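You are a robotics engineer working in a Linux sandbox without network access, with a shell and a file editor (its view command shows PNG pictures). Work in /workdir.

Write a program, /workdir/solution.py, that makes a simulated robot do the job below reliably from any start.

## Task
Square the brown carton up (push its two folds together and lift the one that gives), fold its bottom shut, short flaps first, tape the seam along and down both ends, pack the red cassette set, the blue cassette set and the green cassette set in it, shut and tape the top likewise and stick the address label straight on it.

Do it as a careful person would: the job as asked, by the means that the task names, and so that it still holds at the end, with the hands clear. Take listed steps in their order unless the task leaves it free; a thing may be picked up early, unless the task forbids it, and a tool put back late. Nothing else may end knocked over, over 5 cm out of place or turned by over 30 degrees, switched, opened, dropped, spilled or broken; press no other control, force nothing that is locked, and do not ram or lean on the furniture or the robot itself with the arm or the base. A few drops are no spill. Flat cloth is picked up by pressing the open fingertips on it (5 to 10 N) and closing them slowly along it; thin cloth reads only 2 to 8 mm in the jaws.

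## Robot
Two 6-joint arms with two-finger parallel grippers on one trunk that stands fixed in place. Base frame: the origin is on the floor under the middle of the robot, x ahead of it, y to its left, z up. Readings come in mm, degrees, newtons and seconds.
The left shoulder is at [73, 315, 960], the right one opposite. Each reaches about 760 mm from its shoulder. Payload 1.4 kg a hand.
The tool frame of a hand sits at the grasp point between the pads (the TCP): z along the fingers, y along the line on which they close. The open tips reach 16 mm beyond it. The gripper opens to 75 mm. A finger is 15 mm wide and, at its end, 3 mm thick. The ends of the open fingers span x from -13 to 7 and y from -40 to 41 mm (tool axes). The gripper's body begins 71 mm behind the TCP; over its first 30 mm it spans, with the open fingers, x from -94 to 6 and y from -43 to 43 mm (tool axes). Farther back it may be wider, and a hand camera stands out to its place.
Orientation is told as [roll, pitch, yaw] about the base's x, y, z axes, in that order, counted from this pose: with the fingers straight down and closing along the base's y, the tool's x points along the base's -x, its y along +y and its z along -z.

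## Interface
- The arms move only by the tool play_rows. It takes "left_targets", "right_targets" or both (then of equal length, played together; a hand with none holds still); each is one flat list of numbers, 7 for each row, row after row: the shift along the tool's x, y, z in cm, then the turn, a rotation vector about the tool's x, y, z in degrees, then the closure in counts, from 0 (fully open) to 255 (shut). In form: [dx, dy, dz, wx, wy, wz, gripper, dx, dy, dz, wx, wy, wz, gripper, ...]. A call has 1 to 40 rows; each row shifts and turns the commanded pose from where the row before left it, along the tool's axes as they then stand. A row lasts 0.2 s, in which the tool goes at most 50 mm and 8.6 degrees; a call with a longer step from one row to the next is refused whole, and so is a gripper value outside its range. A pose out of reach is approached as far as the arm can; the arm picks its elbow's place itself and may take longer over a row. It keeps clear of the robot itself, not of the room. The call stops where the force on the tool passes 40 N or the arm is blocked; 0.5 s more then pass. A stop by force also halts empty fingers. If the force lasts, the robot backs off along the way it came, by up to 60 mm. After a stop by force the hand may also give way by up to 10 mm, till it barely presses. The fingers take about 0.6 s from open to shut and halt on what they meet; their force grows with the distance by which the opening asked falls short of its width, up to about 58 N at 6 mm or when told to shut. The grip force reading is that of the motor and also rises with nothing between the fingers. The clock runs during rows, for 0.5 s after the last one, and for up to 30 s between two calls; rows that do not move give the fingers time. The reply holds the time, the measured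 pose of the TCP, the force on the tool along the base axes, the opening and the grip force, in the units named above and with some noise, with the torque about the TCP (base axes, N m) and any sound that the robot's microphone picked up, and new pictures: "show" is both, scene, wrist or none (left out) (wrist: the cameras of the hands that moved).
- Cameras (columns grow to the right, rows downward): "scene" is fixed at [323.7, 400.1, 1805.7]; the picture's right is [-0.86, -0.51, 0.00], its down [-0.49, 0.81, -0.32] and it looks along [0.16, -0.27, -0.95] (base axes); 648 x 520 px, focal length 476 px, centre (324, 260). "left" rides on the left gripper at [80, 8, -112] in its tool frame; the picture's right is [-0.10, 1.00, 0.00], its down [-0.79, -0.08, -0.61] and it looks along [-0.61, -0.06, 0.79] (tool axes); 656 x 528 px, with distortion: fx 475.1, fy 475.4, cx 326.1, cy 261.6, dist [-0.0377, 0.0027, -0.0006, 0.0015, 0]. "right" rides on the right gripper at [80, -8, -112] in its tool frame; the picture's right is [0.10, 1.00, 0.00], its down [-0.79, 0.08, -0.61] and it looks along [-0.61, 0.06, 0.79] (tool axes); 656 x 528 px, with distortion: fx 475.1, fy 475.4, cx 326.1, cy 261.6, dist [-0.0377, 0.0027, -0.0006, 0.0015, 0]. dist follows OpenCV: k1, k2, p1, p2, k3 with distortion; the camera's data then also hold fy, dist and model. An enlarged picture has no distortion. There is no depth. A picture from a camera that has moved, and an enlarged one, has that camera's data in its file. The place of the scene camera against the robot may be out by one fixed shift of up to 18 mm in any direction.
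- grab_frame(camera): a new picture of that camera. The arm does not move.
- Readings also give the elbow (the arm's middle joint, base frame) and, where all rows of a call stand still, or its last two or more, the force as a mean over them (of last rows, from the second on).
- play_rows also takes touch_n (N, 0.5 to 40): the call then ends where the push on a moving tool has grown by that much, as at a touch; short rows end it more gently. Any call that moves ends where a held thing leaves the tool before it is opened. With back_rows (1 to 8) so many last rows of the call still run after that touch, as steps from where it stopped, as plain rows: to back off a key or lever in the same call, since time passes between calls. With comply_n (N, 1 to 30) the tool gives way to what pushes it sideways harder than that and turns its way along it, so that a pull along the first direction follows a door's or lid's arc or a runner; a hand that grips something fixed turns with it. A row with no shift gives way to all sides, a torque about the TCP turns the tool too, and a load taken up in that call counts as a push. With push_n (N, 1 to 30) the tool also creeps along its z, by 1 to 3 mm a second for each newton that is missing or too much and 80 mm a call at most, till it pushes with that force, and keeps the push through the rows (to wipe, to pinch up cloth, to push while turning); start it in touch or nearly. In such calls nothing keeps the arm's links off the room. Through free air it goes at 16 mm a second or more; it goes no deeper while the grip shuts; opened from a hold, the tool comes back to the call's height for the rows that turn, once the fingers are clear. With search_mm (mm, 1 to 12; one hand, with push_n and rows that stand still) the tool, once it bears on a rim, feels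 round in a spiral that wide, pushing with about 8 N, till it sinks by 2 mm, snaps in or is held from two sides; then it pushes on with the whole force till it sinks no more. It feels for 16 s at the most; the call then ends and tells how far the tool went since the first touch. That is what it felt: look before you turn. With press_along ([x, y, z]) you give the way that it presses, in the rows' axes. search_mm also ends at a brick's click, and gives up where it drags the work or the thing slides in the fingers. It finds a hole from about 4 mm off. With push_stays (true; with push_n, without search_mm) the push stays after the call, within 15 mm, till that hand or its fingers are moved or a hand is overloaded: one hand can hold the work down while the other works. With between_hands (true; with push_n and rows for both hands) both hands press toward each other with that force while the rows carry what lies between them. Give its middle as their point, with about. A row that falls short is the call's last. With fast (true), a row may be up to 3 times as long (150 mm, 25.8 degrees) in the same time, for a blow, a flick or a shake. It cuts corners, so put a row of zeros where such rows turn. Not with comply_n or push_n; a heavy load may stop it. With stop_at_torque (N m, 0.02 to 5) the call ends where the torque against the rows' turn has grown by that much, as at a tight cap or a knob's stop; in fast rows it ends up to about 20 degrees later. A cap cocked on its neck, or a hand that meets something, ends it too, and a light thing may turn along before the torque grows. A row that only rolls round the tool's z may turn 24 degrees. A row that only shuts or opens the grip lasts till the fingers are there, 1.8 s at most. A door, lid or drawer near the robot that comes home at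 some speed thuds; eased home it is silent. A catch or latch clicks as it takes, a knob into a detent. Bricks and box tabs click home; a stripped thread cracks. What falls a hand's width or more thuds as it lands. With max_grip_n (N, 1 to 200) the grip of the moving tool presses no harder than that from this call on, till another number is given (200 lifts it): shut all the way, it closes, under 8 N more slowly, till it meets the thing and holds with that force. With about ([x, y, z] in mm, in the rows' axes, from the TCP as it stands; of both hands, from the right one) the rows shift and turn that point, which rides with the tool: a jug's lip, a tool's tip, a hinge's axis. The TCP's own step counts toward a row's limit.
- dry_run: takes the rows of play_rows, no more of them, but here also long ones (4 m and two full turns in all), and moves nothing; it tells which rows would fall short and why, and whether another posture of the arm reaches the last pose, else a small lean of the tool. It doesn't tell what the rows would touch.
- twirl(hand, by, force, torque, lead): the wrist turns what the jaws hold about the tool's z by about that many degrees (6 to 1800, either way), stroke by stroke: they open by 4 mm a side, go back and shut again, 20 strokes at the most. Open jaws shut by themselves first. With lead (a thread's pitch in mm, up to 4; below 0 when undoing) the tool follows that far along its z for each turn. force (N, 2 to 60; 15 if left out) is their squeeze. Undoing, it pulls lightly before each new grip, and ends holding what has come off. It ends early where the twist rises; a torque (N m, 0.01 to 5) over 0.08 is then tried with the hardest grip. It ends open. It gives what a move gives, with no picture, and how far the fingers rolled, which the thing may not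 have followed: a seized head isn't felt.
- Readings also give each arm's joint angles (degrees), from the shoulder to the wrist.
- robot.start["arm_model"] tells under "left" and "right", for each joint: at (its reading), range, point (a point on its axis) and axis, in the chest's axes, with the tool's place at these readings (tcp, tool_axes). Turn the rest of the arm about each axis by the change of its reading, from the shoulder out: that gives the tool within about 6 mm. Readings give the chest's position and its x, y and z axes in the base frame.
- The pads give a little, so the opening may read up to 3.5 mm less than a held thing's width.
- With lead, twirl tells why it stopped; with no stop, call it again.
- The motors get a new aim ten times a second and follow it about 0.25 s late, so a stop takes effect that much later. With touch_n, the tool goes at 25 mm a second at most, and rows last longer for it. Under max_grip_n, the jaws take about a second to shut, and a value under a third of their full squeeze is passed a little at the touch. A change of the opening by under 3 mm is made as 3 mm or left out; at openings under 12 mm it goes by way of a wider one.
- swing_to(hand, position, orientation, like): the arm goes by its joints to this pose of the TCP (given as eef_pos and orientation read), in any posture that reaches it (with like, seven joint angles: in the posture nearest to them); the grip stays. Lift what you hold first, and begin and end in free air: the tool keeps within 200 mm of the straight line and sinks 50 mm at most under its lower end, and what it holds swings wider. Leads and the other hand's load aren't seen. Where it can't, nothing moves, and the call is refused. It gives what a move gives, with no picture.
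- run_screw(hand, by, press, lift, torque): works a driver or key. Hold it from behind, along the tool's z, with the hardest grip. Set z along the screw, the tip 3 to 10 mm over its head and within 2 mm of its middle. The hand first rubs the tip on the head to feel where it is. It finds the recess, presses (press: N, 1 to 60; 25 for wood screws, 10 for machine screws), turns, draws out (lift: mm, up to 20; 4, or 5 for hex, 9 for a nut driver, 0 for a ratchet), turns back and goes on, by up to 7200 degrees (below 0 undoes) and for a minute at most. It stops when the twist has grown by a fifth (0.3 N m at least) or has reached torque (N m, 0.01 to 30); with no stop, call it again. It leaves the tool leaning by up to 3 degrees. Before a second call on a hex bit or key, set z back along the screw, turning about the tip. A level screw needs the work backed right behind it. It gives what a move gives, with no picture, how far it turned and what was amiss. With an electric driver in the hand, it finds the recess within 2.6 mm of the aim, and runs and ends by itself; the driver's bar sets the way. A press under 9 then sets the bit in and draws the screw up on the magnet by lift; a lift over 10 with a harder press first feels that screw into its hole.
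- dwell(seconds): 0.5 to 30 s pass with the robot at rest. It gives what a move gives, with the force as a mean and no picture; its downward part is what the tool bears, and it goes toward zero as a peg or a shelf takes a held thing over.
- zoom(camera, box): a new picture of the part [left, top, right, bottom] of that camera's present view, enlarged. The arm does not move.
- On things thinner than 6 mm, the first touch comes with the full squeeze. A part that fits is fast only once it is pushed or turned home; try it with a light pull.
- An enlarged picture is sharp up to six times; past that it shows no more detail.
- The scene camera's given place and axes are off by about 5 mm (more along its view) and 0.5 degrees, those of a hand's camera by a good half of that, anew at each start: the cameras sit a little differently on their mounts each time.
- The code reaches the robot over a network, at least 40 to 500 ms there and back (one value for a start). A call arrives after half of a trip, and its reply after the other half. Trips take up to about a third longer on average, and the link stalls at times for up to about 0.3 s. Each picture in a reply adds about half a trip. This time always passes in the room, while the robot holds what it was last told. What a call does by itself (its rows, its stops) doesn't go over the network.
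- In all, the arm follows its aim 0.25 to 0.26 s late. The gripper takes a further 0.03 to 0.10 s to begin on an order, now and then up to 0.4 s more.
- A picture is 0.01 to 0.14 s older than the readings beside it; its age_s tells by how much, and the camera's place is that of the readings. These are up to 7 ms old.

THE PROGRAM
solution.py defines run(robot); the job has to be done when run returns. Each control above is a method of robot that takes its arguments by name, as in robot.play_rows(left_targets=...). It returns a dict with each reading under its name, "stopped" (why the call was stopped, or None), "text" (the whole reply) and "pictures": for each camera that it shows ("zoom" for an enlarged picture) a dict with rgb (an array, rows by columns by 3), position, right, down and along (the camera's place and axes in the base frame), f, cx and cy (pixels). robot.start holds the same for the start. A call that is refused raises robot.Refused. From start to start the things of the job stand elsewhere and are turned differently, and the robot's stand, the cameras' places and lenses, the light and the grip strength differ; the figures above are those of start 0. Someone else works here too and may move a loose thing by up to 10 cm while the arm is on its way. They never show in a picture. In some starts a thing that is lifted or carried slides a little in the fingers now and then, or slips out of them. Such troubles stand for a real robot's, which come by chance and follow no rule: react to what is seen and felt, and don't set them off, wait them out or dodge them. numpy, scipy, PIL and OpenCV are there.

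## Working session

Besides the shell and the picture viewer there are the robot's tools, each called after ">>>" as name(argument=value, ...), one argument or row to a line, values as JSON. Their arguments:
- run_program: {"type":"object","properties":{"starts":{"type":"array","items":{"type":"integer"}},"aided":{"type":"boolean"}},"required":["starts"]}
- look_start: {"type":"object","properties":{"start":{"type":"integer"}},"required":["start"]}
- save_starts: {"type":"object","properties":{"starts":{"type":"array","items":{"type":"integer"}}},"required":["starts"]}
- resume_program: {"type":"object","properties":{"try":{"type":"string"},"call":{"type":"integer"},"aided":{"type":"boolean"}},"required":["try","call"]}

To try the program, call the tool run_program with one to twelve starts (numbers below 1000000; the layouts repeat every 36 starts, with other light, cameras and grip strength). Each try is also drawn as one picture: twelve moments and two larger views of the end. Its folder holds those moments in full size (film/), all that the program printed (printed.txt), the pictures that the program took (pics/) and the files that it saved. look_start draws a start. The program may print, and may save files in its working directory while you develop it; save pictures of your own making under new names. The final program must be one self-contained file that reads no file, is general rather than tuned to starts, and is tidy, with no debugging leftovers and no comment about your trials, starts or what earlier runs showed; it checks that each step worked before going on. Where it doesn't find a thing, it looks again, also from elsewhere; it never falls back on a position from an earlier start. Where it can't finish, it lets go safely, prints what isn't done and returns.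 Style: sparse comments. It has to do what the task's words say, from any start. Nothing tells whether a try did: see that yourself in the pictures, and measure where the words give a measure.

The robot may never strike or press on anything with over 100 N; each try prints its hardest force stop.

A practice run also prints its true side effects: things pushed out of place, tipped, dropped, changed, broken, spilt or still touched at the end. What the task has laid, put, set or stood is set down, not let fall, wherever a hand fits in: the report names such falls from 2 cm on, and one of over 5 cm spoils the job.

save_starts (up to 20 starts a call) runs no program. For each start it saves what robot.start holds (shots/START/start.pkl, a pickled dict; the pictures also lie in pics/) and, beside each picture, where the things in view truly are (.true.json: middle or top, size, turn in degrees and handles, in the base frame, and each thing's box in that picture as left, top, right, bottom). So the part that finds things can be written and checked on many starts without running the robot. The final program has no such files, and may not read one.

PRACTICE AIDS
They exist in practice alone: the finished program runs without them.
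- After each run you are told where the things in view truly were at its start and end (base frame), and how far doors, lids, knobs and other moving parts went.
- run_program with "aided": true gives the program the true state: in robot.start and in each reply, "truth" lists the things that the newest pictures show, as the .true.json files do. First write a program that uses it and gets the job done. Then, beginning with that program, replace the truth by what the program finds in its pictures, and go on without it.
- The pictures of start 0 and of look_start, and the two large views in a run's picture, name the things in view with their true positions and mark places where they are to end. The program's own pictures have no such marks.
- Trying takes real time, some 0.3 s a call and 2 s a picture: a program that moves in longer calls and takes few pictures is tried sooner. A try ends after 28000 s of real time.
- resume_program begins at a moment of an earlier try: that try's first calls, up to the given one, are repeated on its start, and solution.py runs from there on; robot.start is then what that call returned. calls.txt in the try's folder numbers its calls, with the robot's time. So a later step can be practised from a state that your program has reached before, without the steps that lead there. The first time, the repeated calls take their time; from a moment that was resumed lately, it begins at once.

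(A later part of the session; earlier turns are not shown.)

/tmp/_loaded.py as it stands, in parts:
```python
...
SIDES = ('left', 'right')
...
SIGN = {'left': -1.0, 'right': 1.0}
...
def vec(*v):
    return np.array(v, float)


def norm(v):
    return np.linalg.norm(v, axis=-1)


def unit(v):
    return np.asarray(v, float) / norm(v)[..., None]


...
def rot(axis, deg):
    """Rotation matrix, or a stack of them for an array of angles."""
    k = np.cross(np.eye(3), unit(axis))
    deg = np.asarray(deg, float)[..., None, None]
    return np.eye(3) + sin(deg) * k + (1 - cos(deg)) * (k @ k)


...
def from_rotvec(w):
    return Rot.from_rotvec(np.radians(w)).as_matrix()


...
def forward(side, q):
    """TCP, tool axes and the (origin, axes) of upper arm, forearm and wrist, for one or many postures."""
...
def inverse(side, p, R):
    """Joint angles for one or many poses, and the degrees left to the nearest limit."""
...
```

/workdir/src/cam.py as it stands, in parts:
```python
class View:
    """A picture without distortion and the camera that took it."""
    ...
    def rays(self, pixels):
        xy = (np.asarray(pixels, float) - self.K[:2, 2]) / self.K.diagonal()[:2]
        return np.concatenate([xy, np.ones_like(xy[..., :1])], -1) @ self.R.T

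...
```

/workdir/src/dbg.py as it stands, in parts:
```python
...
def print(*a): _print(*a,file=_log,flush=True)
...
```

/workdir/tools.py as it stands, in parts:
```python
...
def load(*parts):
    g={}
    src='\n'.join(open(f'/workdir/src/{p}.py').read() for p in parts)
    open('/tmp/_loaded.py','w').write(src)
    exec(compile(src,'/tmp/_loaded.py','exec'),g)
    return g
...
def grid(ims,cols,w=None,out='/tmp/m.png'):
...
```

```bash
cd /workdir; cat src/dbg.py src/x4.py src/x5.py src/x6.py src/x7.py tools.py fake.py t5.py
```

```text
np.set_printoptions(precision=1,suppress=True,linewidth=200)
import pickle,copy
_log=open('log.txt','w')
_print=print
def print(*a): _print(*a,file=_log,flush=True)
def rep(a,k,tag=''):
    p,R=a.pose(k); cp,cR=a.aim[k]
    print(tag,k[0],'t',a.reply['time'],'p',p,'e',p-cp,'re',rotvec(R@cR.T),'F',a.force(k),'T',a.reply[k+'_wrist_torque'],'op',a.opening(k),(a.reply['stopped'] or '')[:70])
def truth(r,*names):
    for t in r.get('truth',[]):
        if any(n in t['name'] for n in names): print('  ',t['name'].replace('brown carton','bc'),{k:v for k,v in t.items() if k in('centre','yaw','tilt','now')})
def angles(r):
    print('  ',' '.join(t['name'].replace('brown carton ','').replace(' flap','').replace(' ','-')+':%d'%t['now'] for t in r.get('truth',[]) if 'now' in t),[(t['centre'],t['yaw'],t['tilt']) for t in r.get('truth',[]) if t['name']=='brown carton'])
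def proj(pic,P):
    d=np.array(P)-pic['position']; z=d@pic['along']
    return vec(pic['cx']+pic['f']*(d@pic['right'])/z,pic['cy']+pic['f']*(d@pic['down'])/z),z
def zoomat(robot,P,size,cam='scene',pic=None):
    pic=pic or robot.start.get('pictures',{}).get(cam) or robot.grab_frame(camera=cam)['pictures'][cam]
    (u,v),z=proj(pic,P); h=min(size/2*pic['f']/z,255); H,W=pic['rgb'].shape[:2]
    u=np.clip(u,h,W-h); v=np.clip(v,h*.8,H-h*.8)
    return robot.zoom(camera=cam,box=[int(u-h),int(v-h*.8),int(u+h),int(v+h*.8)])

def true_blocks(things):
    return [Block(t['centre'],t['yaw'],t['size']) for t in things if t['name'] in('cassette set','label feeder','red tape gun','leaflet')]
def torq(a,k):
    q=a.joints(k); J=jacobian(k,q)
    tau=J[:3].T@a.force(k)/1000*57.3+J[3:].T@np.array(a.reply[k+'_wrist_torque'])
    print('   dq',q-a.posture(k),'tau',np.array2string(tau,precision=2))
def wall(r):
    return [(t['name'][13:],t['now']) for t in r.get('truth',[]) if 'wall' in t['name']][:1],[(t['centre'],t['tilt']) for t in r.get('truth',[]) if t['name']=='brown carton']
def ang(r):
    d={t['name'].replace('brown carton ',''):t['now'] for t in r.get('truth',[]) if 'now' in t}
    w=[min(v,180-v) if False else (v if k[0] in 'lr' else 180-v) for k,v in d.items() if 'wall' in k]
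    f=' '.join(k[0].upper()+k.split()[1][0]+':%d'%round(v) for k,v in sorted(d.items(),key=lambda kv:kv[0].split()[1]+kv[0]) if 'flap' in k and abs(v)>=1)
    return 'W',w[0] if w else None,f,[(t['centre'],t['yaw'],t['tilt']) for t in r.get('truth',[]) if t['name']=='brown carton']
def go(a,spec,look=False,tag='',speed=20,turn=5,rest=0,**kw):
    paths={}
    gs={s:braced(s,t-R@TIP,R,np.array(F,float)*np.ones(3)) for s,(t,R,F) in spec.items()}
    n=max(len(glide(a.aim[s],g,speed,turn,TIP)) for s,g in gs.items())
    paths={s:glide(a.aim[s],g,about=TIP,steps=n)+[g]*rest for s,g in gs.items()}
    a.play(paths,**({'show':'scene'} if look else {}),**kw)
    if look or tag!='': print(tag,*(ang(a.reply) if look else ()),*[('F',a.force(s).round(),'e',(a.pose(s)[0]+a.pose(s)[1]@TIP-t).round().tolist(),int(norm(rotvec(a.pose(s)[1]@R.T)))) for s,(t,R,F) in spec.items()],a.reply['stopped'] or '')
def watch(a,s,T,azs,B,els=(10,15,20,25,30,35,40,50),ds=(170,210,250,300,350)):
    best=None
    for az in azs:
      for el in els:
        for d in ds:
          for off in(8,15,22):
            cam=T-d*(heading(az)*cos(el)-Z*sin(el)); R=hand(az,90-(el-off)-37.6,0)
            p=cam-R@vec(80,-8*SIGN[s],-112)
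            if best is not None and el+d/20>=best[0]: continue
            if a.score(s,p[None,None],R[None,None],a.width(s),B)[0]>8: best=(el+d/20,p,R,az,el,d,off)
    print('watch',best[3:]); a.travel(s,best[1],best[2],B,show='wrist')
    return a.reply['pictures'][s]
def pick(a,side,tips,Rs,blocks,touched=(),width=0,other=True,at=TIP,bonus=0):
    tips=np.array(tips,float); p=tips[None]-(Rs@at)[:,None]; RR=np.broadcast_to(Rs[:,None],p.shape+(3,))
    s=a.score(side,p,RR,width,blocks,touched,other); i=int(np.argmax(s+bonus)); print('pick',side,i,'score',round(s[i],1),'ok',int((s>5).sum()),'of',len(s),'z',Rs[i][:,2].round(2).tolist(),'x',Rs[i][:,0].round(2).tolist())
    return Rs[i]
OB=[Block((334,405,776),-81,(112,37,72)),Block((346,222,776),174,(112,37,72)),Block((508,344,776),-116,(112,37,72)),Block((325,-416,777),-71,(120,140,76)),Block((538,-452,769),-99,(307,125,58)),easel((658,-1),-98)]
def pivots(r):
    for t in r.get('truth',[]):
        if 'pivot' in t: print('   ',t['name'][13:],'c',t['centre'],'piv',t['pivot'],'ax',t['axis'],t['now'])
def look(a,tag=''):
    r=a.robot.grab_frame(camera='scene'); print(tag,*ang(r)); return r
def front(r):
    for t in r.get('truth',[]):
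        if t['name']=='brown carton': return vec(*t['centre'][:2],740),t['yaw']
def why(side,ps,Rs,blocks,width=10,step=3):
    q,room=inverse(side,ps,Rs); b=arm_balls(side,q,width); g=gap(b,blocks); gb=gap(b[...,4:,:],ROBOT_BODY)
    for i in list(range(0,len(ps)-1,step))+[len(ps)-1]: print('   ',side[0],i,ps[i].round().astype(int).tolist(),'q',q[i].round().astype(int).tolist(),'room',int(room[i]),'gap',int(g[i]),int(gb[i]))
def true_box(robot,up=1,yaw=-35,r=None):
    r=r or robot.grab_frame(camera='scene'); T={t['name'].replace('brown carton','').strip():t for t in r.get('truth',[])}
    if '' not in T or robot.__class__.__name__=='Fake': return None
    c=np.array(T['']['centre']); y=T['']['yaw']; y=yaw+wrap(y-yaw,180); n=heading(y+90)
    others=[np.array(t['centre']) for k,t in T.items() if 'wall' in k or 'inside' in k and 'centre' in t]
    if 'back wall' in T: c=(c+T['back wall']['centre'])/2
    else: c=c+n*72*np.sign((np.mean(others,0)-c)@n)
    if 'inside' in T: c[:2]=T['inside']['top'][:2]
    print('box',c,y); return Carton(c,y)
def st(a,tag=''): print(tag,*ang(a.reply),*[(s[0],a.lag(s).round().astype(int).tolist(),a.force(s).round().astype(int).tolist()) for s in SIDES])
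_rec=[]
_play0=Arms.play
def _play(self,paths,**o):
    r=_play0(self,paths,**o)
    _rec.append(dict(t=self.reply['time'],aim=dict(self.aim),cmd=dict(getattr(self,'command',self.aim)),closure=dict(self.closure),load=dict(self.load),weight=dict(self.weight),trim=dict(self.trim),memo=copy.deepcopy(MEMO),moved=list(paths),stop=r,q={s:self.joints(s) for s in SIDES},pose={s:self.pose(s) for s in SIDES},F={s:self.force(s) for s in SIDES},T={s:self.reply[s+'_wrist_torque'] for s in SIDES}))
    if self.robot.__class__.__name__!='Fake': pickle.dump(_rec,open('rec.pkl','wb'))
    return r
Arms.play=_play

def restore(a):
    if 'RES' not in globals(): return
    r=pickle.loads(RES)
    if a.robot.__class__.__name__=='Fake':
        for s in SIDES:
            a.robot.P[s]=r['cmd'][s]; a.robot.r[s+'_eef_pos']=list(r['pose'][s][0]); a.robot.r[s+'_orientation']=list(to_rpy(r['pose'][s][1])); a.robot.r[s+'_opening']=75*(1-r['closure'][s]/255)
    a.aim,a.command,a.closure,a.load,a.weight,a.trim=(r[k] for k in('aim','cmd','closure','load','weight','trim'))
    return r.get('memo')
MEMO={}
def gun_now(a,g):
    p,R=a.pose('right'); G=R@g[1].T; return p-G@g[0],G
def gun_true(a,g):
    t=[t for t in a.reply.get('truth',[]) if t['name']=='red tape gun']
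    p,G=gun_now(a,g)
    if not t: return p
    d=t[0]['tilt']-np.degrees(np.arccos(G[2,2])); G=rot(np.cross(Z,G[:,2]),d)@G; MEMO['gt']=t[0]['tilt'],round(d,1)
    return np.array(t[0]['centre'])+G@vec(142,-51,0)
def gst(a,box,g,tag=''):
    p,G=gun_now(a,g); L=box.axes.T@G; loc=lambda p:((p-box.middle)@box.axes-vec(0,0,49.5)).round().astype(int).tolist()
    print(tag,'roller',loc(p),'true',loc(gun_true(a,g)),'tilt',round(float(np.degrees(np.arctan2(-L[2,0],L[0,0])))),'axis',L[:,2].round(2).tolist(),'F',a.force('right')@box.axes,'L',a.force('left')@box.axes,a.reply['stopped'] or '')
    print('    ',*ang(a.reply),[x for x in a.reply.get('truth',[]) if 'tape' in x['name'] and 'gun' not in x['name']])
    s=[l for l in a.reply['text'].split('\n') if 'sound' in l.lower() or 'hear' in l.lower()]
    if s: print('    ',s)
def heard(a): return ' '.join(l for l in a.reply['text'].split('\n') if l.startswith('heard'))
def g1(a,box,g,tag=''):
    p,G=gun_now(a,g); L=box.axes.T@G; loc=lambda p:((p-box.middle)@box.axes-vec(0,0,49.5)).round().astype(int).tolist()
    print(tag,'true',loc(gun_true(a,g)),'t',round(float(np.degrees(np.arctan2(-L[2,0],L[0,0])))),MEMO.get('gt'),'off',((p-gun_true(a,g))@box.axes).round().astype(int).tolist(),'F',(a.force('right')+Z*4.3)@box.axes,heard(a),a.reply['stopped'] or '')
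def run(robot):
    a=Arms(robot); flat=Block((489,1,746),-88,(340,240,14))
    C=OB[:3]; F=OB[3:]+[TABLE_TOP]; C[1]=Block((346,212,776),174,CASSETTE)
    a.park('right',C+F+[flat])
    for i,p in((1,(420,520)),(2,(500,500))):
        C[i]=carry_cassette(a,C[i],[(vec(*p,776),y) for y in(90,-90)],[c for j,c in enumerate(C) if j!=i]+F+[flat])
    B=C+F
    slide_flat(a,(vec(487,71,740),rot(Z,-88)),(vec(470,0,740),rot(Z,-110)),B); print(*ang(a.reply))
    slide_flat(a,(vec(470,0,740),rot(Z,-110)),(vec(470,20,740),rot(Z,-90)),B); print(*ang(a.reply))
    c,yaw=front(a.reply) or (vec(470,20,740),-90); u=heading(yaw)
    a.park('right',B)
    open_carton(a,c,u,B)
    c,yaw=front(robot.grab_frame(camera='scene')) or (c+vec(8,14,0),yaw); u=heading(yaw)
    box=Carton(c+Z*72+u*8,np.column_stack([u,Z,-np.cross(Z,u)]))
    box=tumble(a,box,-u,200,120,vec(470,0),B)
    pivots(a.reply); zoomat(robot,box.middle,450)
def run(robot):
    a=Arms(robot); B=[OB[0],Block((419,514,776),90,CASSETTE),Block((496,496,776),90,CASSETTE)]+OB[3:]+[TABLE_TOP]
    box=true_box(robot) or Carton((472,-33,859),-37)
    length, across = box.axes[:, 0], box.axes[:, 1]
    first,second=(1,1),(1,-1)
    pin=lambda t:(box.on_flap(first,t,50,75),box.flap_axes(first,t)@rot(X,100)@rot(Z,-90))
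    if robot.__class__.__name__=='Fake':
        a.closure['left']=255; a.travel('left',*pin(70),B)
    a.move('left',*braced('left',*pin(56),-Z*2,np.zeros(3)))
    angles = vec(-18, -8, 0, 7, 15, 22, 30, 40, 50, 60, 70, 80, 92)
    rt, rf = fold_tips(box, second, angles, 60, -62)
    R = best_of(tip_plan(a, 'right', rt, hands(bearing(across)+vec(0,15,30),(30,42),(0,)), B, [box.flap(second, angles), box.body()], other=True), 'L2')
    rp = tip_path('right', rt, rf, R)
    lp=[braced('left',*pin(56),-Z*2-f*vec(1,1,0),np.zeros(3)) for f in rf]
    a.grip('right',0)
    a.travel('right', *rp[0], B + [box.flap(second), box.body()])
    for part in (slice(0,5),slice(5, 7),slice(7,10), slice(10, 13)):
        a.play({'right': rp[part],'left':lp[part]}, show='scene'); st(a, 'L2'); print('  tips',a.point('right')-rt[part][-1],a.pose('left')[0]-pin(56)[0])
    a.play({'left':[pin(45),pin(35)]})
    a.grip('left',25); a.shift('left',-a.aim['left'][1][:,2]*60,show='scene'); st(a,'out')
    a.play({'right':[(t-R@TIP,R) for t in rt[:5:-1]]},show='scene'); st(a,'off')
    a.shift('right',Z*40); a.park('right',B+[box.body(60)])
    box=true_box(robot) or box; look(a)
    length, across = box.axes[:, 0], box.axes[:, 1]
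    tips=np.array([box.at(-20,y,h) for y,h in((8,130),(8,100),(6,85),(3,70),(0,60),(0,54),(0,51))]); lf=-Z*vec(0,0,4,8,10,10,10)[:,None]
    Rs=np.array([frame(length*sin(t)-Z*cos(t),across) for t in (35,45)])
    R=best_of(tip_plan(a,'left',tips,Rs,B,[box.body()],75,other=True),'hold')
    path=tip_path('left',tips,lf,R)
    a.grip('left',75); a.travel('left',*path[0],B+[box.body(),box.flap(first,30),box.flap(second,48)],show='wrist')
    for part in(slice(0,4),slice(4,7)): a.play({'left':path[part]},show='both'); st(a,'hold')
    print('tip',(a.point('left')-box.middle)@box.axes)
    zoomat(robot,box.middle+Z*50,350)
    gun=(vec(538,-452,769)+rot(Z,-99)@vec(142,-51,0),rot(Z,-99)); g=gun_grip(178,18,-1); p,R=holding(gun,g)
    a.closure['right']=70; a.travel('right',p+Z*70,R,B+[box.body()])
    a.move('right',p,speed=15,show='wrist'); print('grip',a.grip('right',0,max_grip_n=200))
    a.shift('right',Z*30,speed=8)
    a.shift('right',Z*120,speed=15,rest=3,show='both'); rep(a,'right'); truth(a.reply,'gun')
def run(robot):
    a=Arms(robot); B=[OB[0],Block((419,514,776),90,CASSETTE),Block((496,496,776),90,CASSETTE)]+[OB[3],OB[5]]+[TABLE_TOP]
    box=Carton((478,-28.5,859),-37)
    length, across = box.axes[:, 0], box.axes[:, 1]
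    g=gun_grip(178,18,-1)
    HL=frame(length*sin(35)-Z*cos(35),across)
    gun=(vec(538,-452,919)+rot(Z,-99)@vec(142,-51,0),rot(Z,-99))
    if robot.__class__.__name__=='Fake':
        a.travel('left',box.at(-20,0,52)-HL@TIP,HL,B)
        a.travel('right',*holding(gun,g),B); a.reply['right_opening']=22
    a.aim['right']=a.command['right']=holding(gun,g)
    a.closure['left']=0; a.closure['right']=255
    a.shift('left',Z*5,speed=4)
    take_up_gun(a,g); at=-g[0]@g[1]; MEMO['off']=vec(-3,3,18)
    def hp(k,f=(0,0)):
        p,G=gun_pose(box,*k); p,R=holding((p,rot(box.axes[:,0],4)@G),g)
        return braced('right',p+MEMO['off'],R,box.axes[:,0]*f[0]+Z*f[1],at)
    def go(k,f=(0,0),**o):
        a.move('right',*hp(k,f),about=at,show='scene',**{'speed':8,'turn':4,**o}); g1(a,box,g,(k,f))
        MEMO['off']=0.4*MEMO['off']+0.6*(gun_now(a,g)[0]-gun_true(a,g))
    a.travel('right',*hp((135,40,80)),B+[box.body()]); a.level('right'); go((135,0,80)); go((130,-60,80),speed=15)
    go((116,-60,80),(-5,0))
    for h in(-40,-20,-4): go((116,h,80),(-5,1.3))
    robot.grab_frame(camera='left')
    go((119,-2,80)); go((117,16,78)); go((98,17,75)); go((98,12,75),(0,-6)); robot.grab_frame(camera='left'); go((75,12,72),(-1.5,-6))
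    K=[(50,12,62),(20,12,55),(-10,12,50),(-40,12,45),(-70,12,40),(-100,12,35),(-120,15,35),(-116,-20,30),(-116,-60,30)]
    rb=arm_balls('right',inverse('right',*map(np.array,zip(*[hp(k) for k in K])))[0],22,a.load['right'])
    Rs=hands(bearing(-across)+np.arange(-60,61,15),(20,30,40,50),range(-180,180,30)); best=None
    for x in(-20,20):
        tips=np.array([box.at(x,60,h) for h in(90,51)]); sc,ps,RR=tip_plan(a,'left',tips,Rs,B,[box.body()],0)
        top=np.flatnonzero(sc>8); lb=arm_balls('left',inverse('left',ps[top,1],Rs[top])[0],0)
        ap=np.array([gap_between(b,rb).min() for b in lb]); tot=np.minimum(sc[top],ap-3)-30*Rs[top,2,2]; i=tot.argmax(); print(x,tot[i],sc[top[i]],ap[i],Rs[top[i]][:,2],Rs[top[i]][:,0])
        if best is None or tot[i]>best[0]: best=tot[i],tips,Rs[top[i]]
    _,tips,R=best
    a.shift('left',Z*12,speed=4); a.shift('left',Z*30-length*40); box=true_box(robot) or box
    a.grip('left',0); a.travel('left',tips[0]-R@TIP,R,B+[box.body()]); a.level('left')
    a.move('left',tips[1]+Z*16-R@TIP); t=a.feel('left',-Z,30,step=4); print('touch',(t-box.middle)@box.axes); box=true_box(robot) or box
    R=a.pose('left')[1]
    for f in(6,14):
        a.move('left',*braced('left',t-R@TIP,R,-Z*f),speed=5); print(a.point('left')-t,a.force('left')); box=true_box(robot) or box
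    for k in K[:6]: go(k,(-1.5,-6))
    box=true_box(robot) or box
    go((-102,16,35)); go((-121,15,35)); go((-121,-6,32)); go((-116,-6,32),(5,0))
    for h in(-25,-45,-60,-75): go((-116,h,25),(5,-1.3))
    box=true_box(robot) or box
    go((-120,-70,25)); go((-118,-70,45)); go((-135,-30,45)); go((-135,40,55),speed=20); go((-135,90,55),speed=20)
    a.shift('left',Z*60+across*30)
    a.travel('right',holding(gun,g)[0]-Z*50,holding(gun,g)[1],B+[box.body()]); a.park('left',B+[box.body()]); box=true_box(robot) or box
    zoomat(robot,box.at(0,0,30),350)
    watch(a,'left',box.at(-104,0,20),(-37,-60,-90),B+[box.body()],els=(20,30,40,50),ds=(250,300))
def looking(side,eye,target,roll,off=12):
    along=unit(target-eye); down=unit(np.cross(along,np.cross(along,Z))) ; down=rot(along,roll)@-down
    C=np.column_stack([np.cross(down,along),down,along])@rot(X,-off)
    s=-SIGN[side]; M=np.column_stack([vec(-0.10*s,1,0),vec(-0.79,-0.08*s,-0.61),vec(-0.61,-0.06*s,0.79)])
    R=Rot.from_matrix(C@M.T).as_matrix(); return eye-R@vec(80,8*s,-112),R
def run(robot):
    a=Arms(robot); low=Block((600,0,740),0,(1200,2400,190)); leaf=easel((580,0),90); leaf.size[0]=900
    for s in SIDES: a.park(s,[low,leaf])
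    r=robot.grab_frame(camera='scene'); out=[('scene',r['pictures']['scene'],None,r.get('truth'))]
    H,W=r['pictures']['scene']['rgb'].shape[:2]
    for i in range(3):
        for j in range(3):
            r=robot.zoom(camera='scene',box=[int(i*W*.31),int(j*H*.31),int(i*W*.31+W*.38),int(j*H*.31+H*.38)]); out.append(('scene',r['pictures'].get('zoom'),None,r.get('truth')))
    rng=np.random.default_rng(3)
    for s in SIDES:
        views=[]; y=-SIGN[s]
        while len(views)<22:
            table=len(views)>=14
            target=vec(rng.uniform(380,520),y*rng.uniform(50,380),760) if table else vec(760,0,880)
            eye=vec(rng.uniform(120,520),y*rng.uniform(-100,520),rng.uniform(950,1400))
            p,R=looking(s,eye,target,rng.uniform(-130,130))
            if not 300<norm(eye-target)<(480 if table else 650) or a.score(s,p[None,None],R[None,None],75,[low,leaf])[0]<12: continue
            views.append(inverse(s,p,R)[0])
        while views:
            i=int(np.argmin([np.abs(q-a.posture(s)).max() for q in views])); q=views.pop(i)
            try: a.travel(s,*forward(s,q)[:2],[low,leaf],speed=46,turn=8,show='wrist')
            except Trouble: continue
            out.append((s,a.reply['pictures'][s],a.pose(s),a.reply.get('truth')))
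        a.park(s,[low,leaf])
    if robot.__class__.__name__!='Fake': pickle.dump(out,open('cal.pkl','wb'))
import sys,json,pickle,glob,os
import numpy as np, cv2
from PIL import Image
def load(*parts):
    g={}
    src='\n'.join(open(f'/workdir/src/{p}.py').read() for p in parts)
    open('/tmp/_loaded.py','w').write(src)
    exec(compile(src,'/tmp/_loaded.py','exec'),g)
    return g
def pic(path):
    d=json.load(open(path[:-4]+'.json')); d['rgb']=np.array(Image.open(path).convert('RGB')); return d
def draw(img,view,segs,col=(0,255,0)):
    for a,b in segs:
        u=view.project([a,b])
        if np.abs(u).max()<5000: cv2.line(img,tuple((u[0]*16).astype(int)),tuple((u[1]*16).astype(int)),col,1,cv2.LINE_AA,4)
def grid(ims,cols,w=None,out='/tmp/m.png'):
    if w: ims=[cv2.resize(i,(w,int(i.shape[0]*w/i.shape[1])),interpolation=cv2.INTER_AREA) for i in ims]
    W=max(i.shape[1] for i in ims);H=max(i.shape[0] for i in ims)
    m=np.zeros((H*((len(ims)+cols-1)//cols),W*cols,3),np.uint8)
    for k,i in enumerate(ims):
        if i.ndim==2: i=np.dstack([i]*3)
        m[H*(k//cols):H*(k//cols)+i.shape[0],W*(k%cols):W*(k%cols)+i.shape[1]]=i
    Image.fromarray(m).save(out)
# kinematic dry run of solution.py: reports rows out of reach
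import os,sys,pickle,copy
import numpy as np
g={}; exec(compile(open('/workdir/solution.py').read(),'solution.py','exec'),g)
g['to_rpy']=lambda R: g['Rot'].from_matrix(R@g['DOWN']).as_euler('xyz',degrees=True)
class Fake:
    class Refused(Exception): pass
    def __init__(s,arg):
        s.start=pickle.load(open(f'/workdir/shots/{arg}/start.pkl','rb')); s.r=copy.copy(s.start); s.n=0
        if len(sys.argv)>2: s.start=s.r=pickle.load(open(sys.argv[2],'rb'))
        if os.environ.get('PARK'):
            for k in g['SIDES']:
                q=np.array([-40,-5,88,75,90,0.]); p,R,_=g['forward'](k,q); s.r[k+'_eef_pos']=list(p); s.r[k+'_orientation']=list(g['to_rpy'](R)); s.r[k+'_joint angles']=list(np.insert(q,2,0))
            s.start=s.r
        s.P={k:(np.array(s.r[k+'_eef_pos']),g['from_rpy'](s.r[k+'_orientation'])) for k in g['SIDES']}
    def play_rows(s,**kw):
        s.n+=1
        for k in g['SIDES']:
            rows=kw.get(k+'_targets')
            if not rows: continue
            p,R=s.P[k]; worst=(99,)
            for i,r in enumerate(np.reshape(rows,(-1,7))):
                if np.linalg.norm(r[:3])>5 or np.linalg.norm(r[3:6])>8.6: print('!!LONG',s.n,k,i,r)
                p=p+R@r[:3]*10; R=R@g['from_rotvec'](r[3:6]); q,room=g['inverse'](k,p,R)
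                if room<worst[0]: worst=(room,i,p.round(),q.round())
            if worst[0]<2: print('!!REACH call',s.n,k,worst)
            s.P[k]=(p,R); s.r=dict(s.r); s.r[k+'_eef_pos']=list(p); s.r[k+'_orientation']=list(g['to_rpy'](R)); s.r[k+'_joint angles']=list(np.insert(q,2,0))
        return s.r
    def __getattr__(s,n): return lambda **k: s.r
g['ang']=lambda r:(0,9)
for n in('st','rep','angles','truth','torq','pivots','look'): g[n]=lambda *a,**k:None
g['wall']=lambda r:([('x',20)],0)
g['zoomat']=lambda *a,**k:None
def _feel(s,side,way,far,step=5,at=g['TIP']):
    s.shift(side,way*far*.6); return s.point(side,at)-way*-2
g['Arms'].feel=_feel
g['front']=lambda r:None
g['run'](Fake(sys.argv[1]))
from ex import *
np.set_printoptions(precision=2)
sets=[]
for st in(13,4,5):
    d=pickle.load(open(f'runs/052_start{st}/flex.pkl','rb'))
    for s in SIDES:
        rows=[r for r in d if r[0]==s and r[3]]
        if len(rows)<10: continue
        q=np.array([inverse(s,*r[1])[0] for r in rows]); c=np.array([r[3][0]['centre'] for r in rows]); tilt=np.array([r[3][0]['tilt'] for r in rows]); yaw=np.array([r[3][0]['yaw'] for r in rows])
        qc=np.array([inverse(s,*r[2])[0] for r in rows])
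        sets.append(dict(st=st,s=s,q=q,c=c,tilt=tilt,yaw=yaw,qc=qc,F=np.array([r[4] for r in rows])))
def axes_pts(s,q):
    sg=SIGN[s]; p,R,((sh,R1),(el,R2),(wr,R3))=forward(s,q)
    R4=R3@rot(Z,-sg*(q[:,4]-90)); w2=wr+R3@vec(74,0,0)
    return [(Z*sg+0*p,sh),(R1[...,1],sh),(R2[...,1],el),(R3[...,1],wr),(-sg*R3[...,2],w2),(sg*R4[...,0],w2+R4@vec(0,0,0))],p,R
def grav(s,q,W,com,m,hc):
    A,p,R=axes_pts(s,q); out=[]
    for a,o in A:
        t=np.cross(p+R@com-o,-Z*W)+np.cross(p+R@hc-o,-Z*m); out.append((t*a).sum(-1)/1000)
    return np.array(out).T
def model(S,x,g,mode):
    s=S['s']; W,com=(4.5,vec(54,0,19)) if s=='right' else (g[12],vec(0,0,15))
    tau=grav(s,S['q'],W,com,9.0,vec(g[13],0,g[14]))
    dq=x[:6]*('o' in mode)+g[:6]*tau*('c' in mode)+g[6:12]*np.tanh(tau/0.1)*('b' in mode)
    p,R,_=forward(s,S['q']+dq); O=R@from_rotvec(x[9:12])@np.diag([1,-1,-1.])@(rot(Z,0) if s=='left' else np.eye(3))
    return p+R@x[6:9]+x[12:15]*('w' in mode),np.degrees(np.arccos(O[:,2,2])),dq
def fit(mode):
    def res(v):
        g=v[:15]; out=[(g[12]-1.2)/.5,(g[13]+30)/10,(g[14]+100)/10]; out=[np.array(out),g[:12]/10]
        for i,S in enumerate(sets):
            x=v[15+15*i:30+15*i]; c,t,_=model(S,x,g,mode); out+=[(c-S['c']).ravel(),(t-S['tilt'])*2,x[:6]/2,x[9:12]/20,x[12:]/5]
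        return np.concatenate(out)
    v=np.zeros(15+15*len(sets)); v[12:15]=1.2,-30,-100
    for i,S in enumerate(sets): v[15+15*i+6:15+15*i+9]=(0,0,20) if S['s']=='left' else (42,-17,20); v[15+15*i+10]=0 if S['s']=='left' else -18
    r=least_squares(res,v,loss='soft_l1',f_scale=2); v=r.x; print(mode,'c',v[:6],'b',v[6:12],v[12:15])
    for i,S in enumerate(sets):
        x=v[15+15*i:30+15*i]; c,t,dq=model(S,x,v[:15],mode); print('  ',S['st'],S['s'][0],'rms',(c-S['c']).std(0),round((t-S['tilt']).std(),1),'o',x[:6],'loc',x[6:9].round(),x[9:12].round(),x[12:].round(1))
    return v
if __name__=='__main__':
    for mode in('','o','oc','ob','ocb','ocbw'): fit(mode)
```

```bash
cd /workdir; cat > c0.py <<'EOF'
from tools import *
for st in (13,2):
    d=pickle.load(open(f'runs/053_start{st}/cal.pkl','rb'))
    print(len(d),[ (c,p['rgb'].shape) for c,p,_,_ in d[:3]], d[12][1].keys())
d=pickle.load(open(f'runs/053_start13/cal.pkl','rb'))
grid([x[1]['rgb'] for x in d[0:1]+d[4:5]+d[10:32:2]+d[33::2]],6,300)
print(d[0][3])
EOF
python3 c0.py
```

```text
54 [('scene', (520, 648, 3)), ('scene', (520, 648, 3)), ('scene', (520, 648, 3))] dict_keys(['position', 'right', 'down', 'along', 'f', 'cx', 'cy', 'fy', 'dist', 'model', 'age_s', 'rgb'])
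54 [('scene', (520, 648, 3)), ('scene', (520, 648, 3)), ('scene', (520, 648, 3))] dict_keys(['position', 'right', 'down', 'along', 'f', 'cx', 'cy', 'fy', 'dist', 'model', 'age_s', 'rgb'])
[{'name': 'brown carton', 'centre': [487.0, 71.0, 742.0], 'size': [200.0, 96.0, 4.0], 'yaw': -88.0, 'tilt': 0, 'foot_top_z': [740.0, 743.0]}, {'name': 'cassette set', 'centre': [334.0, 405.0, 776.0], 'size': [112.0, 37.0, 72.0], 'yaw': -81.0, 'tilt': 0, 'foot_top_z': [740.0, 812.0]}, {'name': 'brown carton inside', 'top': [444.0, 70.0, 813.0], 'size': [188.0, 128.0], 'yaw': -88.0}, {'name': 'cassette set', 'centre': [346.0, 212.0, 776.0], 'size': [112.0, 37.0, 72.0], 'yaw': 174.0, 'tilt': 0, 'foot_top_z': [740.0, 812.0]}, {'name': 'cassette set', 'centre': [508.0, 344.0, 776.0], 'size': [112.0, 37.0, 72.0], 'yaw': -116.0, 'tilt': 0, 'foot_top_z': [740.0, 812.0]}, {'name': 'address label', 'centre': [305.0, -424.0, 815.0], 'size': [76.0, 114.0, 0.0], 'yaw': -71.0, 'tilt': 0, 'foot_top_z': [814.0, 816.0]}, {'name': 'label feeder', 'centre': [330.0, -416.0, 777.0], 'size': [120.0, 118.0, 75.0], 'yaw': -71.0, 'tilt': 0, 'foot_top_z': [740.0, 815.0]}, {'name': 'red tape gun', 'centre': [538.0, -452.0, 769.0], 'size': [307.0, 125.0, 58.0], 'yaw': -99.0, 'tilt': 0, 'foot_top_z': [740.0, 798.0], 'handles': [[536.0, -357.0, 769.0]]}]
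```

View /tmp/m.png

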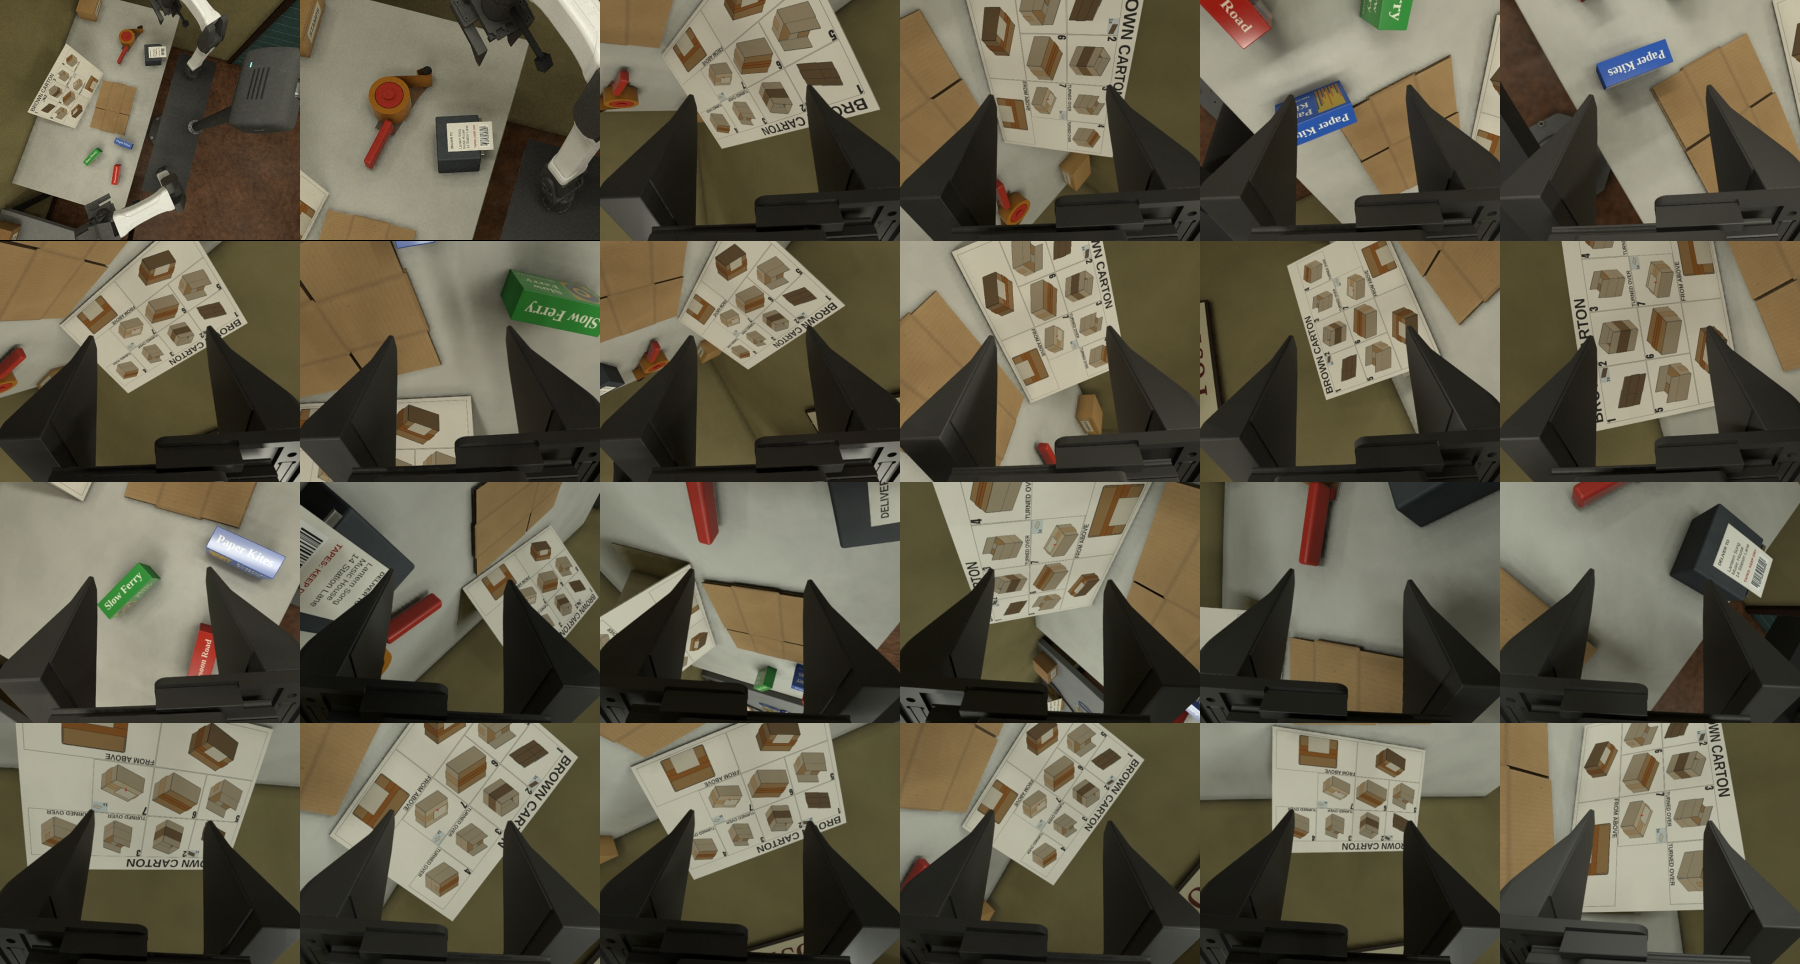

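```bash
cd /workdir; cat > c1.py <<'EOF'
from tools import *
import time
globals().update(load('kin','space','cam'))
np.set_printoptions(precision=2,suppress=True,linewidth=200)
def feats(v,wrist):
    g=cv2.cvtColor(v.rgb,cv2.COLOR_RGB2GRAY)
    m=(ndimage.maximum_filter(g,9)>0.55*np.percentile(g,97)).astype(np.uint8)
    k,d=cv2.SIFT_create(1500,contrastThreshold=0.02,enable_precise_upscale=True).detectAndCompute(g,m)
    if d is None: return np.zeros((0,2)),np.zeros((0,128),np.float32)
    d=np.sqrt(d/d.sum(1,keepdims=True))
    return np.array([p.pt for p in k]),d
def match(a,b):
    if min(len(a[0]),len(b[0]))<10: return np.zeros((0,2),int)
    D=np.sqrt(np.maximum(2-2*a[1]@b[1].T,0)); j=D.argmin(1); s=np.partition(D,1,1); i=np.arange(len(j))
    ok=(s[:,0]<0.8*s[:,1])&(D.argmin(0)[j]==i)
    return np.column_stack([i[ok],j[ok]])
if __name__=='__main__':
  for st in (13,2,7,24):
    d=pickle.load(open(f'runs/053_start{st}/cal.pkl','rb')); t=time.time()
    V=[View(x[1]) for x in d]; F=[feats(v,x[0]!='scene') for v,x in zip(V,d)]
    print(st,[len(f[0]) for f in F],time.time()-t)
    M={}
    for i in range(len(V)):
        for j in range(max(i+1,10),len(V)):
            m=match(F[i],F[j])
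            if len(m)>=10: M[i,j]=(F[i][0][m[:,0]],F[j][0][m[:,1]],m)
    print(len(M),time.time()-t)
    pickle.dump(M,open(f'/tmp/M{st}.pkl','wb'))
EOF
python3 c1.py
```

```text
13 [581, 294, 552, 211, 352, 195, 268, 121, 198, 2, 702, 715, 724, 795, 514, 611, 341, 788, 776, 735, 402, 745, 718, 685, 818, 795, 707, 710, 911, 807, 431, 716, 601, 950, 483, 322, 142, 783, 831, 63, 247, 256, 667, 980, 211, 1162, 965, 928, 814, 773, 710, 691, 864, 795] 6.839411497116089
1023 10.446426630020142
2 [366, 25, 68, 17, 296, 141, 165, 193, 374, 76, 669, 647, 802, 767, 376, 469, 412, 771, 751, 524, 305, 516, 561, 397, 756, 738, 655, 814, 889, 846, 342, 808, 729, 843, 742, 556, 586, 936, 861, 645, 635, 204, 826, 1040, 430, 855, 852, 886, 790, 767, 751, 775, 683, 885] 6.767515659332275
1035 10.356147050857544
7 [387, 123, 240, 139, 400, 140, 35, 108, 135, 126, 655, 747, 645, 830, 437, 376, 285, 689, 724, 519, 411, 583, 897, 496, 720, 613, 706, 615, 543, 816, 370, 525, 552, 556, 428, 766, 65, 609, 656, 104, 127, 295, 498, 535, 242, 533, 673, 564, 502, 484, 528, 530, 589, 606] 6.251793384552002
946 8.54908561706543
24 [446, 367, 292, 65, 180, 335, 494, 87, 43, 14, 786, 563, 479, 437, 358, 395, 159, 675, 712, 466, 381, 686, 665, 600, 457, 705, 629, 663, 925, 876, 494, 453, 412, 689, 630, 395, 451, 422, 495, 400, 321, 286, 439, 480, 479, 685, 512, 729, 785, 565, 562, 359, 482, 398] 6.895298957824707
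995 10.221633195877075
```

```bash
cd /workdir; cat > c2.py <<'EOF'
from tools import *
import time
from scipy.sparse.csgraph import connected_components
from scipy.sparse import coo_matrix
globals().update(load('kin','space','cam'))
np.set_printoptions(precision=2,suppress=True,linewidth=200)
def axes_pts(s,q):
    sg=SIGN[s]; p,R,((sh,R1),(el,R2),(wr,R3))=forward(s,q)
    R4=R3@rot(Z,-sg*(q[:,4]-90)); w2=wr+R3@vec(74,0,0)
    return [(Z*sg+0*p,sh),(R1[...,1],sh),(R2[...,1],el),(R3[...,1],wr),(-sg*R3[...,2],w2),(sg*R4[...,0],w2+R4@vec(0,0,0))],p,R
def grav(s,q,m=9.0,hc=vec(-30,0,-100)):
    A,p,R=axes_pts(s,q)
    return np.array([(np.cross(p+R@hc-o,-Z*m)*a).sum(-1)/1000 for a,o in A]).T
def prepare(st,use=None):
    d=pickle.load(open(f'runs/053_start{st}/cal.pkl','rb')); M=pickle.load(open(f'/tmp/M{st}.pkl','rb'))
    V=[View(x[1]) for x in d]
    E=[];px={}
    for (i,j),(a,b,m) in M.items():
        if use is not None and not(i in use and j in use): continue
        if d[i][0]==d[j][0]:
            k=norm(a-b)>4; a,b,m=a[k],b[k],m[k]
        ra,rb=unit(V[i].rays(a)),unit(V[j].rays(b)); n=np.cross(ra,rb); base=V[j].p-V[i].p
        err=np.abs(n@base)/np.maximum(norm(np.cross(ra,base)),norm(np.cross(rb,base)))
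        k=err<0.15; a,b,m=a[k],b[k],m[k]
        if len(a)<12: continue
        H,k=cv2.findHomography(a,b,cv2.RANSAC,1.5); k=k.ravel()>0
        if k.sum()<15: continue
        for (u,w),pa,pb in zip(m[k],a[k],b[k]):
            E.append((i*2000+u,j*2000+w)); px[i*2000+u]=pa; px[j*2000+w]=pb
    E=np.array(E); ids,inv=np.unique(E,return_inverse=True); inv=inv.reshape(-1,2)
    n,lab=connected_components(coo_matrix((np.ones(len(E)),inv.T),(len(ids),)*2),directed=False)
    view=ids//2000; P=np.array([px[i] for i in ids])
    cnt=np.bincount(lab); uniq=np.bincount(np.unique(np.column_stack([lab,view]),axis=0)[:,0])
    good=(cnt==uniq)&(cnt>=3); k=good[lab]
    lab=np.unique(lab[k],return_inverse=True)[1]; view=view[k]; P=P[k]
    ray=np.array([V[v].rays(p)@V[v].R for v,p in zip(view,P)])
    return d,V,view,lab,unit(ray)
def cameras(d,V,x,flex):
    p=np.array([v.p for v in V]); R=np.array([v.R for v in V]); names=np.array([t[0] for t in d])
    k=names=='scene'; R[k]=from_rotvec(x[3:6])@R[k]; p[k]+=x[:3]
    for n,s in enumerate(SIDES):
        y=x[6+15*n:21+15*n]; k=np.flatnonzero(names==s); hp,hR,q,tau=PRE[s]
        lp=((p[k]-hp)[:,None]@hR)[:,0]; lR=np.swapaxes(hR,1,2)@R[k]
        tp,tR,_=forward(s,q+y[:6]+tau*flex)
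        p[k]=tp+y[6:9]+(tR@(lp+y[9:12])[...,None])[...,0]; R[k]=tR@from_rotvec(y[12:15])@lR
    return p,R
def tri(p,R,view,lab,ray):
    w=(R[view]@ray[...,None])[...,0]; A=np.eye(3)-w[:,:,None]*w[:,None,:]; b=(A@p[view][...,None])
    n=lab.max()+1
    SA=np.stack([np.bincount(lab,c,n) for c in A.reshape(-1,9).T],-1).reshape(-1,3,3); Sb=np.stack([np.bincount(lab,c,n) for c in b.reshape(-1,3).T],-1)
    P=np.linalg.solve(SA+1e-9*np.eye(3),Sb[...,None])[...,0]
    c=((P[lab]-p[view])[:,None]@R[view])[:,0]
    return P,(c[:,:2]/np.abs(c[:,2:])-ray[:,:2]/ray[:,2:])*475
PRE={}
def setup(d):
    for s in SIDES:
        hp=np.array([t[2][0] for t in d if t[0]==s]); hR=np.array([t[2][1] for t in d if t[0]==s]); q=inverse(s,hp,hR)[0]
        PRE[s]=hp,hR,q,grav(s,q)
def solve(d,V,view,lab,ray,fflex=True,sh=6,mount=(2,.3),w=1.0,verbose=True):
    setup(d)
    sig=np.r_[[10]*3,[.5]*3,np.tile(np.r_[[1.5]*6,[sh]*3,[mount[0]]*3,[mount[1]]*3],2),[.5 if fflex else 1e-3]*6]
    x=np.zeros(42); k=np.ones(len(view),bool)
    for scale in(8,2,1):
        l=np.unique(lab[k],return_inverse=True)[1]
        def res(x):
            r=tri(*cameras(d,V,x,x[36:]),view[k],l,ray[k])[1]; e=norm(r)[:,None]+1e-9
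            return np.r_[(r/e*scale*np.sqrt(np.log1p((e/scale)**2))).ravel()*w,x/sig]
        r=least_squares(res,x,x_scale=sig,max_nfev=8,method='lm' if 0 else 'trf'); x=r.x
        P,e=tri(*cameras(d,V,x,x[36:]),view,lab,ray); e=norm(e)
        bad=np.bincount(lab,e>scale*3)>0; k=~bad[lab]
    if verbose:
        print('median',np.median(e[k]).round(2),'kept',k.mean().round(2),k.sum(),'scene',x[:6],'n',(view[k]<10).sum(),'flex',x[36:])
        for n in(0,1): y=x[6+15*n:21+15*n]; print('  o',y[:6],'sh',y[6:9],'m',y[9:12],y[12:])
    return x,P,e,k
if __name__=='__main__':
  for st in(13,2,7,24):
    t=time.time(); D=prepare(st); x,P,e,k=solve(*D,w=0.5); print(st,time.time()-t)
    view=D[2]; print('  ',[round(float(np.median(e[view==i])),1) if (view==i).any() else '-' for i in range(54)])
    pickle.dump((x,P,e,k),open(f'/tmp/X{st}.pkl','wb'))
EOF
python3 c2.py
```

```text
median 0.88 kept 0.78 8438 scene [-7.6   3.52  5.29  0.08  0.51 -0.21] n 393 flex [-0.    0.07  0.08  0.3   0.78  0.67]
  o [-0.23  0.47 -0.11  1.79 -1.72 -0.85] sh [ 0.84  2.13 -6.42] m [-4.18  0.66  1.42] [ 0.35  0.27 -0.06]
  o [ 0.6   1.06  0.44  2.05  0.85 -0.3 ] sh [ 1.89 -3.39  4.51] m [-4.91 -0.18  5.32] [ 0.01  0.15 -0.02]
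13 11.46541714668274
   [0.4, 0.2, 0.3, 0.1, '-', 0.3, 0.4, '-', '-', '-', 1.4, 1.7, 2.6, 1.0, 0.5, 0.9, 1.1, 1.4, 0.9, 1.2, 0.9, 0.6, 0.6, 1.5, 1.0, 0.8, 0.7, 0.7, 1.5, 1.9, 0.8, 1.4, 0.7, 0.6, 1.9, 2.2, '-', 1.6, 1.1, '-', '-', '-', 0.7, 0.6, '-', 1.4, 0.7, 1.2, 0.8, 0.4, 2.1, 0.4, 0.7, 1.1]
median 0.96 kept 0.57 5933 scene [10.02 -7.9   3.7  -0.09 -0.08  0.4 ] n 197 flex [-0.    0.14 -0.06  0.4   0.91  0.59]
  o [ 0.15 -0.18  0.64  0.02  1.06  3.39] sh [ 7.99  2.7  -0.89] m [ 0.72 -0.19 -0.65] [ 0.13  0.59 -0.12]
  o [ 0.76 -0.11  0.54 -5.76  1.62  2.35] sh [-11.59   0.15  -0.44] m [-0.58  1.79  1.7 ] [ 0.04  0.01 -0.03]
2 11.874161005020142
   [0.4, '-', '-', '-', '-', '-', '-', 0.4, 0.3, '-', 2.1, 1.9, 2.1, 1.4, 1.1, 1.0, 3.6, 1.5, 1.0, 2.3, '-', 0.9, 0.8, 0.8, 0.6, 1.4, 0.5, 0.5, 1.4, 3.3, 0.8, 0.9, 0.7, 0.7, 0.8, 1.1, 1.5, 0.9, 1.6, 2.9, 0.9, '-', 1.3, 1.9, 3.2, 2.1, 1.4, 1.0, 0.6, 0.4, 1.3, 0.4, 0.6, 0.7]
median 0.94 kept 0.32 2668 scene [9.02 7.61 0.61 0.26 0.12 0.4 ] n 236 flex [ 0.    0.14 -0.17  0.46  0.48  0.93]
  o [-0.23 -0.83  2.09 -1.97 -1.22  0.29] sh [ 4.41 -2.24 -9.36] m [ 3.63  0.06 -8.12] [0.22 0.13 0.01]
  o [-0.02  1.05  0.76 -4.02  1.04 -0.29] sh [-7.66 -0.5   9.15] m [-2.25  2.95  2.17] [ 0.42 -0.15 -0.15]
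7 9.015776872634888
   [0.3, 0.2, 0.1, 0.1, 0.3, 0.2, '-', '-', 0.7, '-', 1.8, 1.6, 1.6, 0.9, 1.3, 0.8, 3.7, 2.0, 1.2, 1.0, 1.0, 0.8, 0.6, '-', 1.6, 2.2, 0.7, 0.5, 1.3, 2.7, 0.5, 1.6, 1.0, 0.5, 2.1, 2.3, '-', 0.8, 4.5, '-', '-', 2.5, 1.2, 1.6, '-', 4.1, 2.0, 0.6, 1.0, 0.6, 2.0, 0.7, 1.7, 0.6]
median 1.04 kept 0.37 2983 scene [-1.34  2.21  1.02  0.54  0.38 -0.54] n 178 flex [ 0.    0.08 -0.19  0.69  1.01  0.79]
  o [ 0.29  0.68  0.79  0.1  -1.15 -0.53] sh [-6.89  4.31  2.59] m [-3.74 -0.02  3.6 ] [0.23 0.08 0.02]
  o [-0.14  0.6   1.42  3.53  0.05 -1.39] sh [ 7.37 -5.1  -2.96] m [-0.38  0.99 -4.56] [ 0.2   0.55 -0.1 ]
24 10.263352870941162
   [0.4, 0.3, 0.3, '-', '-', 0.1, 0.1, '-', '-', '-', 2.0, 1.4, 1.9, 2.6, 0.7, 0.6, '-', 1.1, 1.8, 0.7, 0.6, 0.8, 1.2, 1.6, 1.0, 1.4, 1.0, 1.2, 1.7, 2.0, 0.4, 2.1, 1.1, 1.0, 3.2, 2.9, 1.9, 0.9, 1.1, 5.6, 4.5, 2.2, 1.5, 0.9, 5.9, 4.7, 1.0, 1.5, 1.3, 0.8, 3.8, 0.5, 1.0, 0.9]
```

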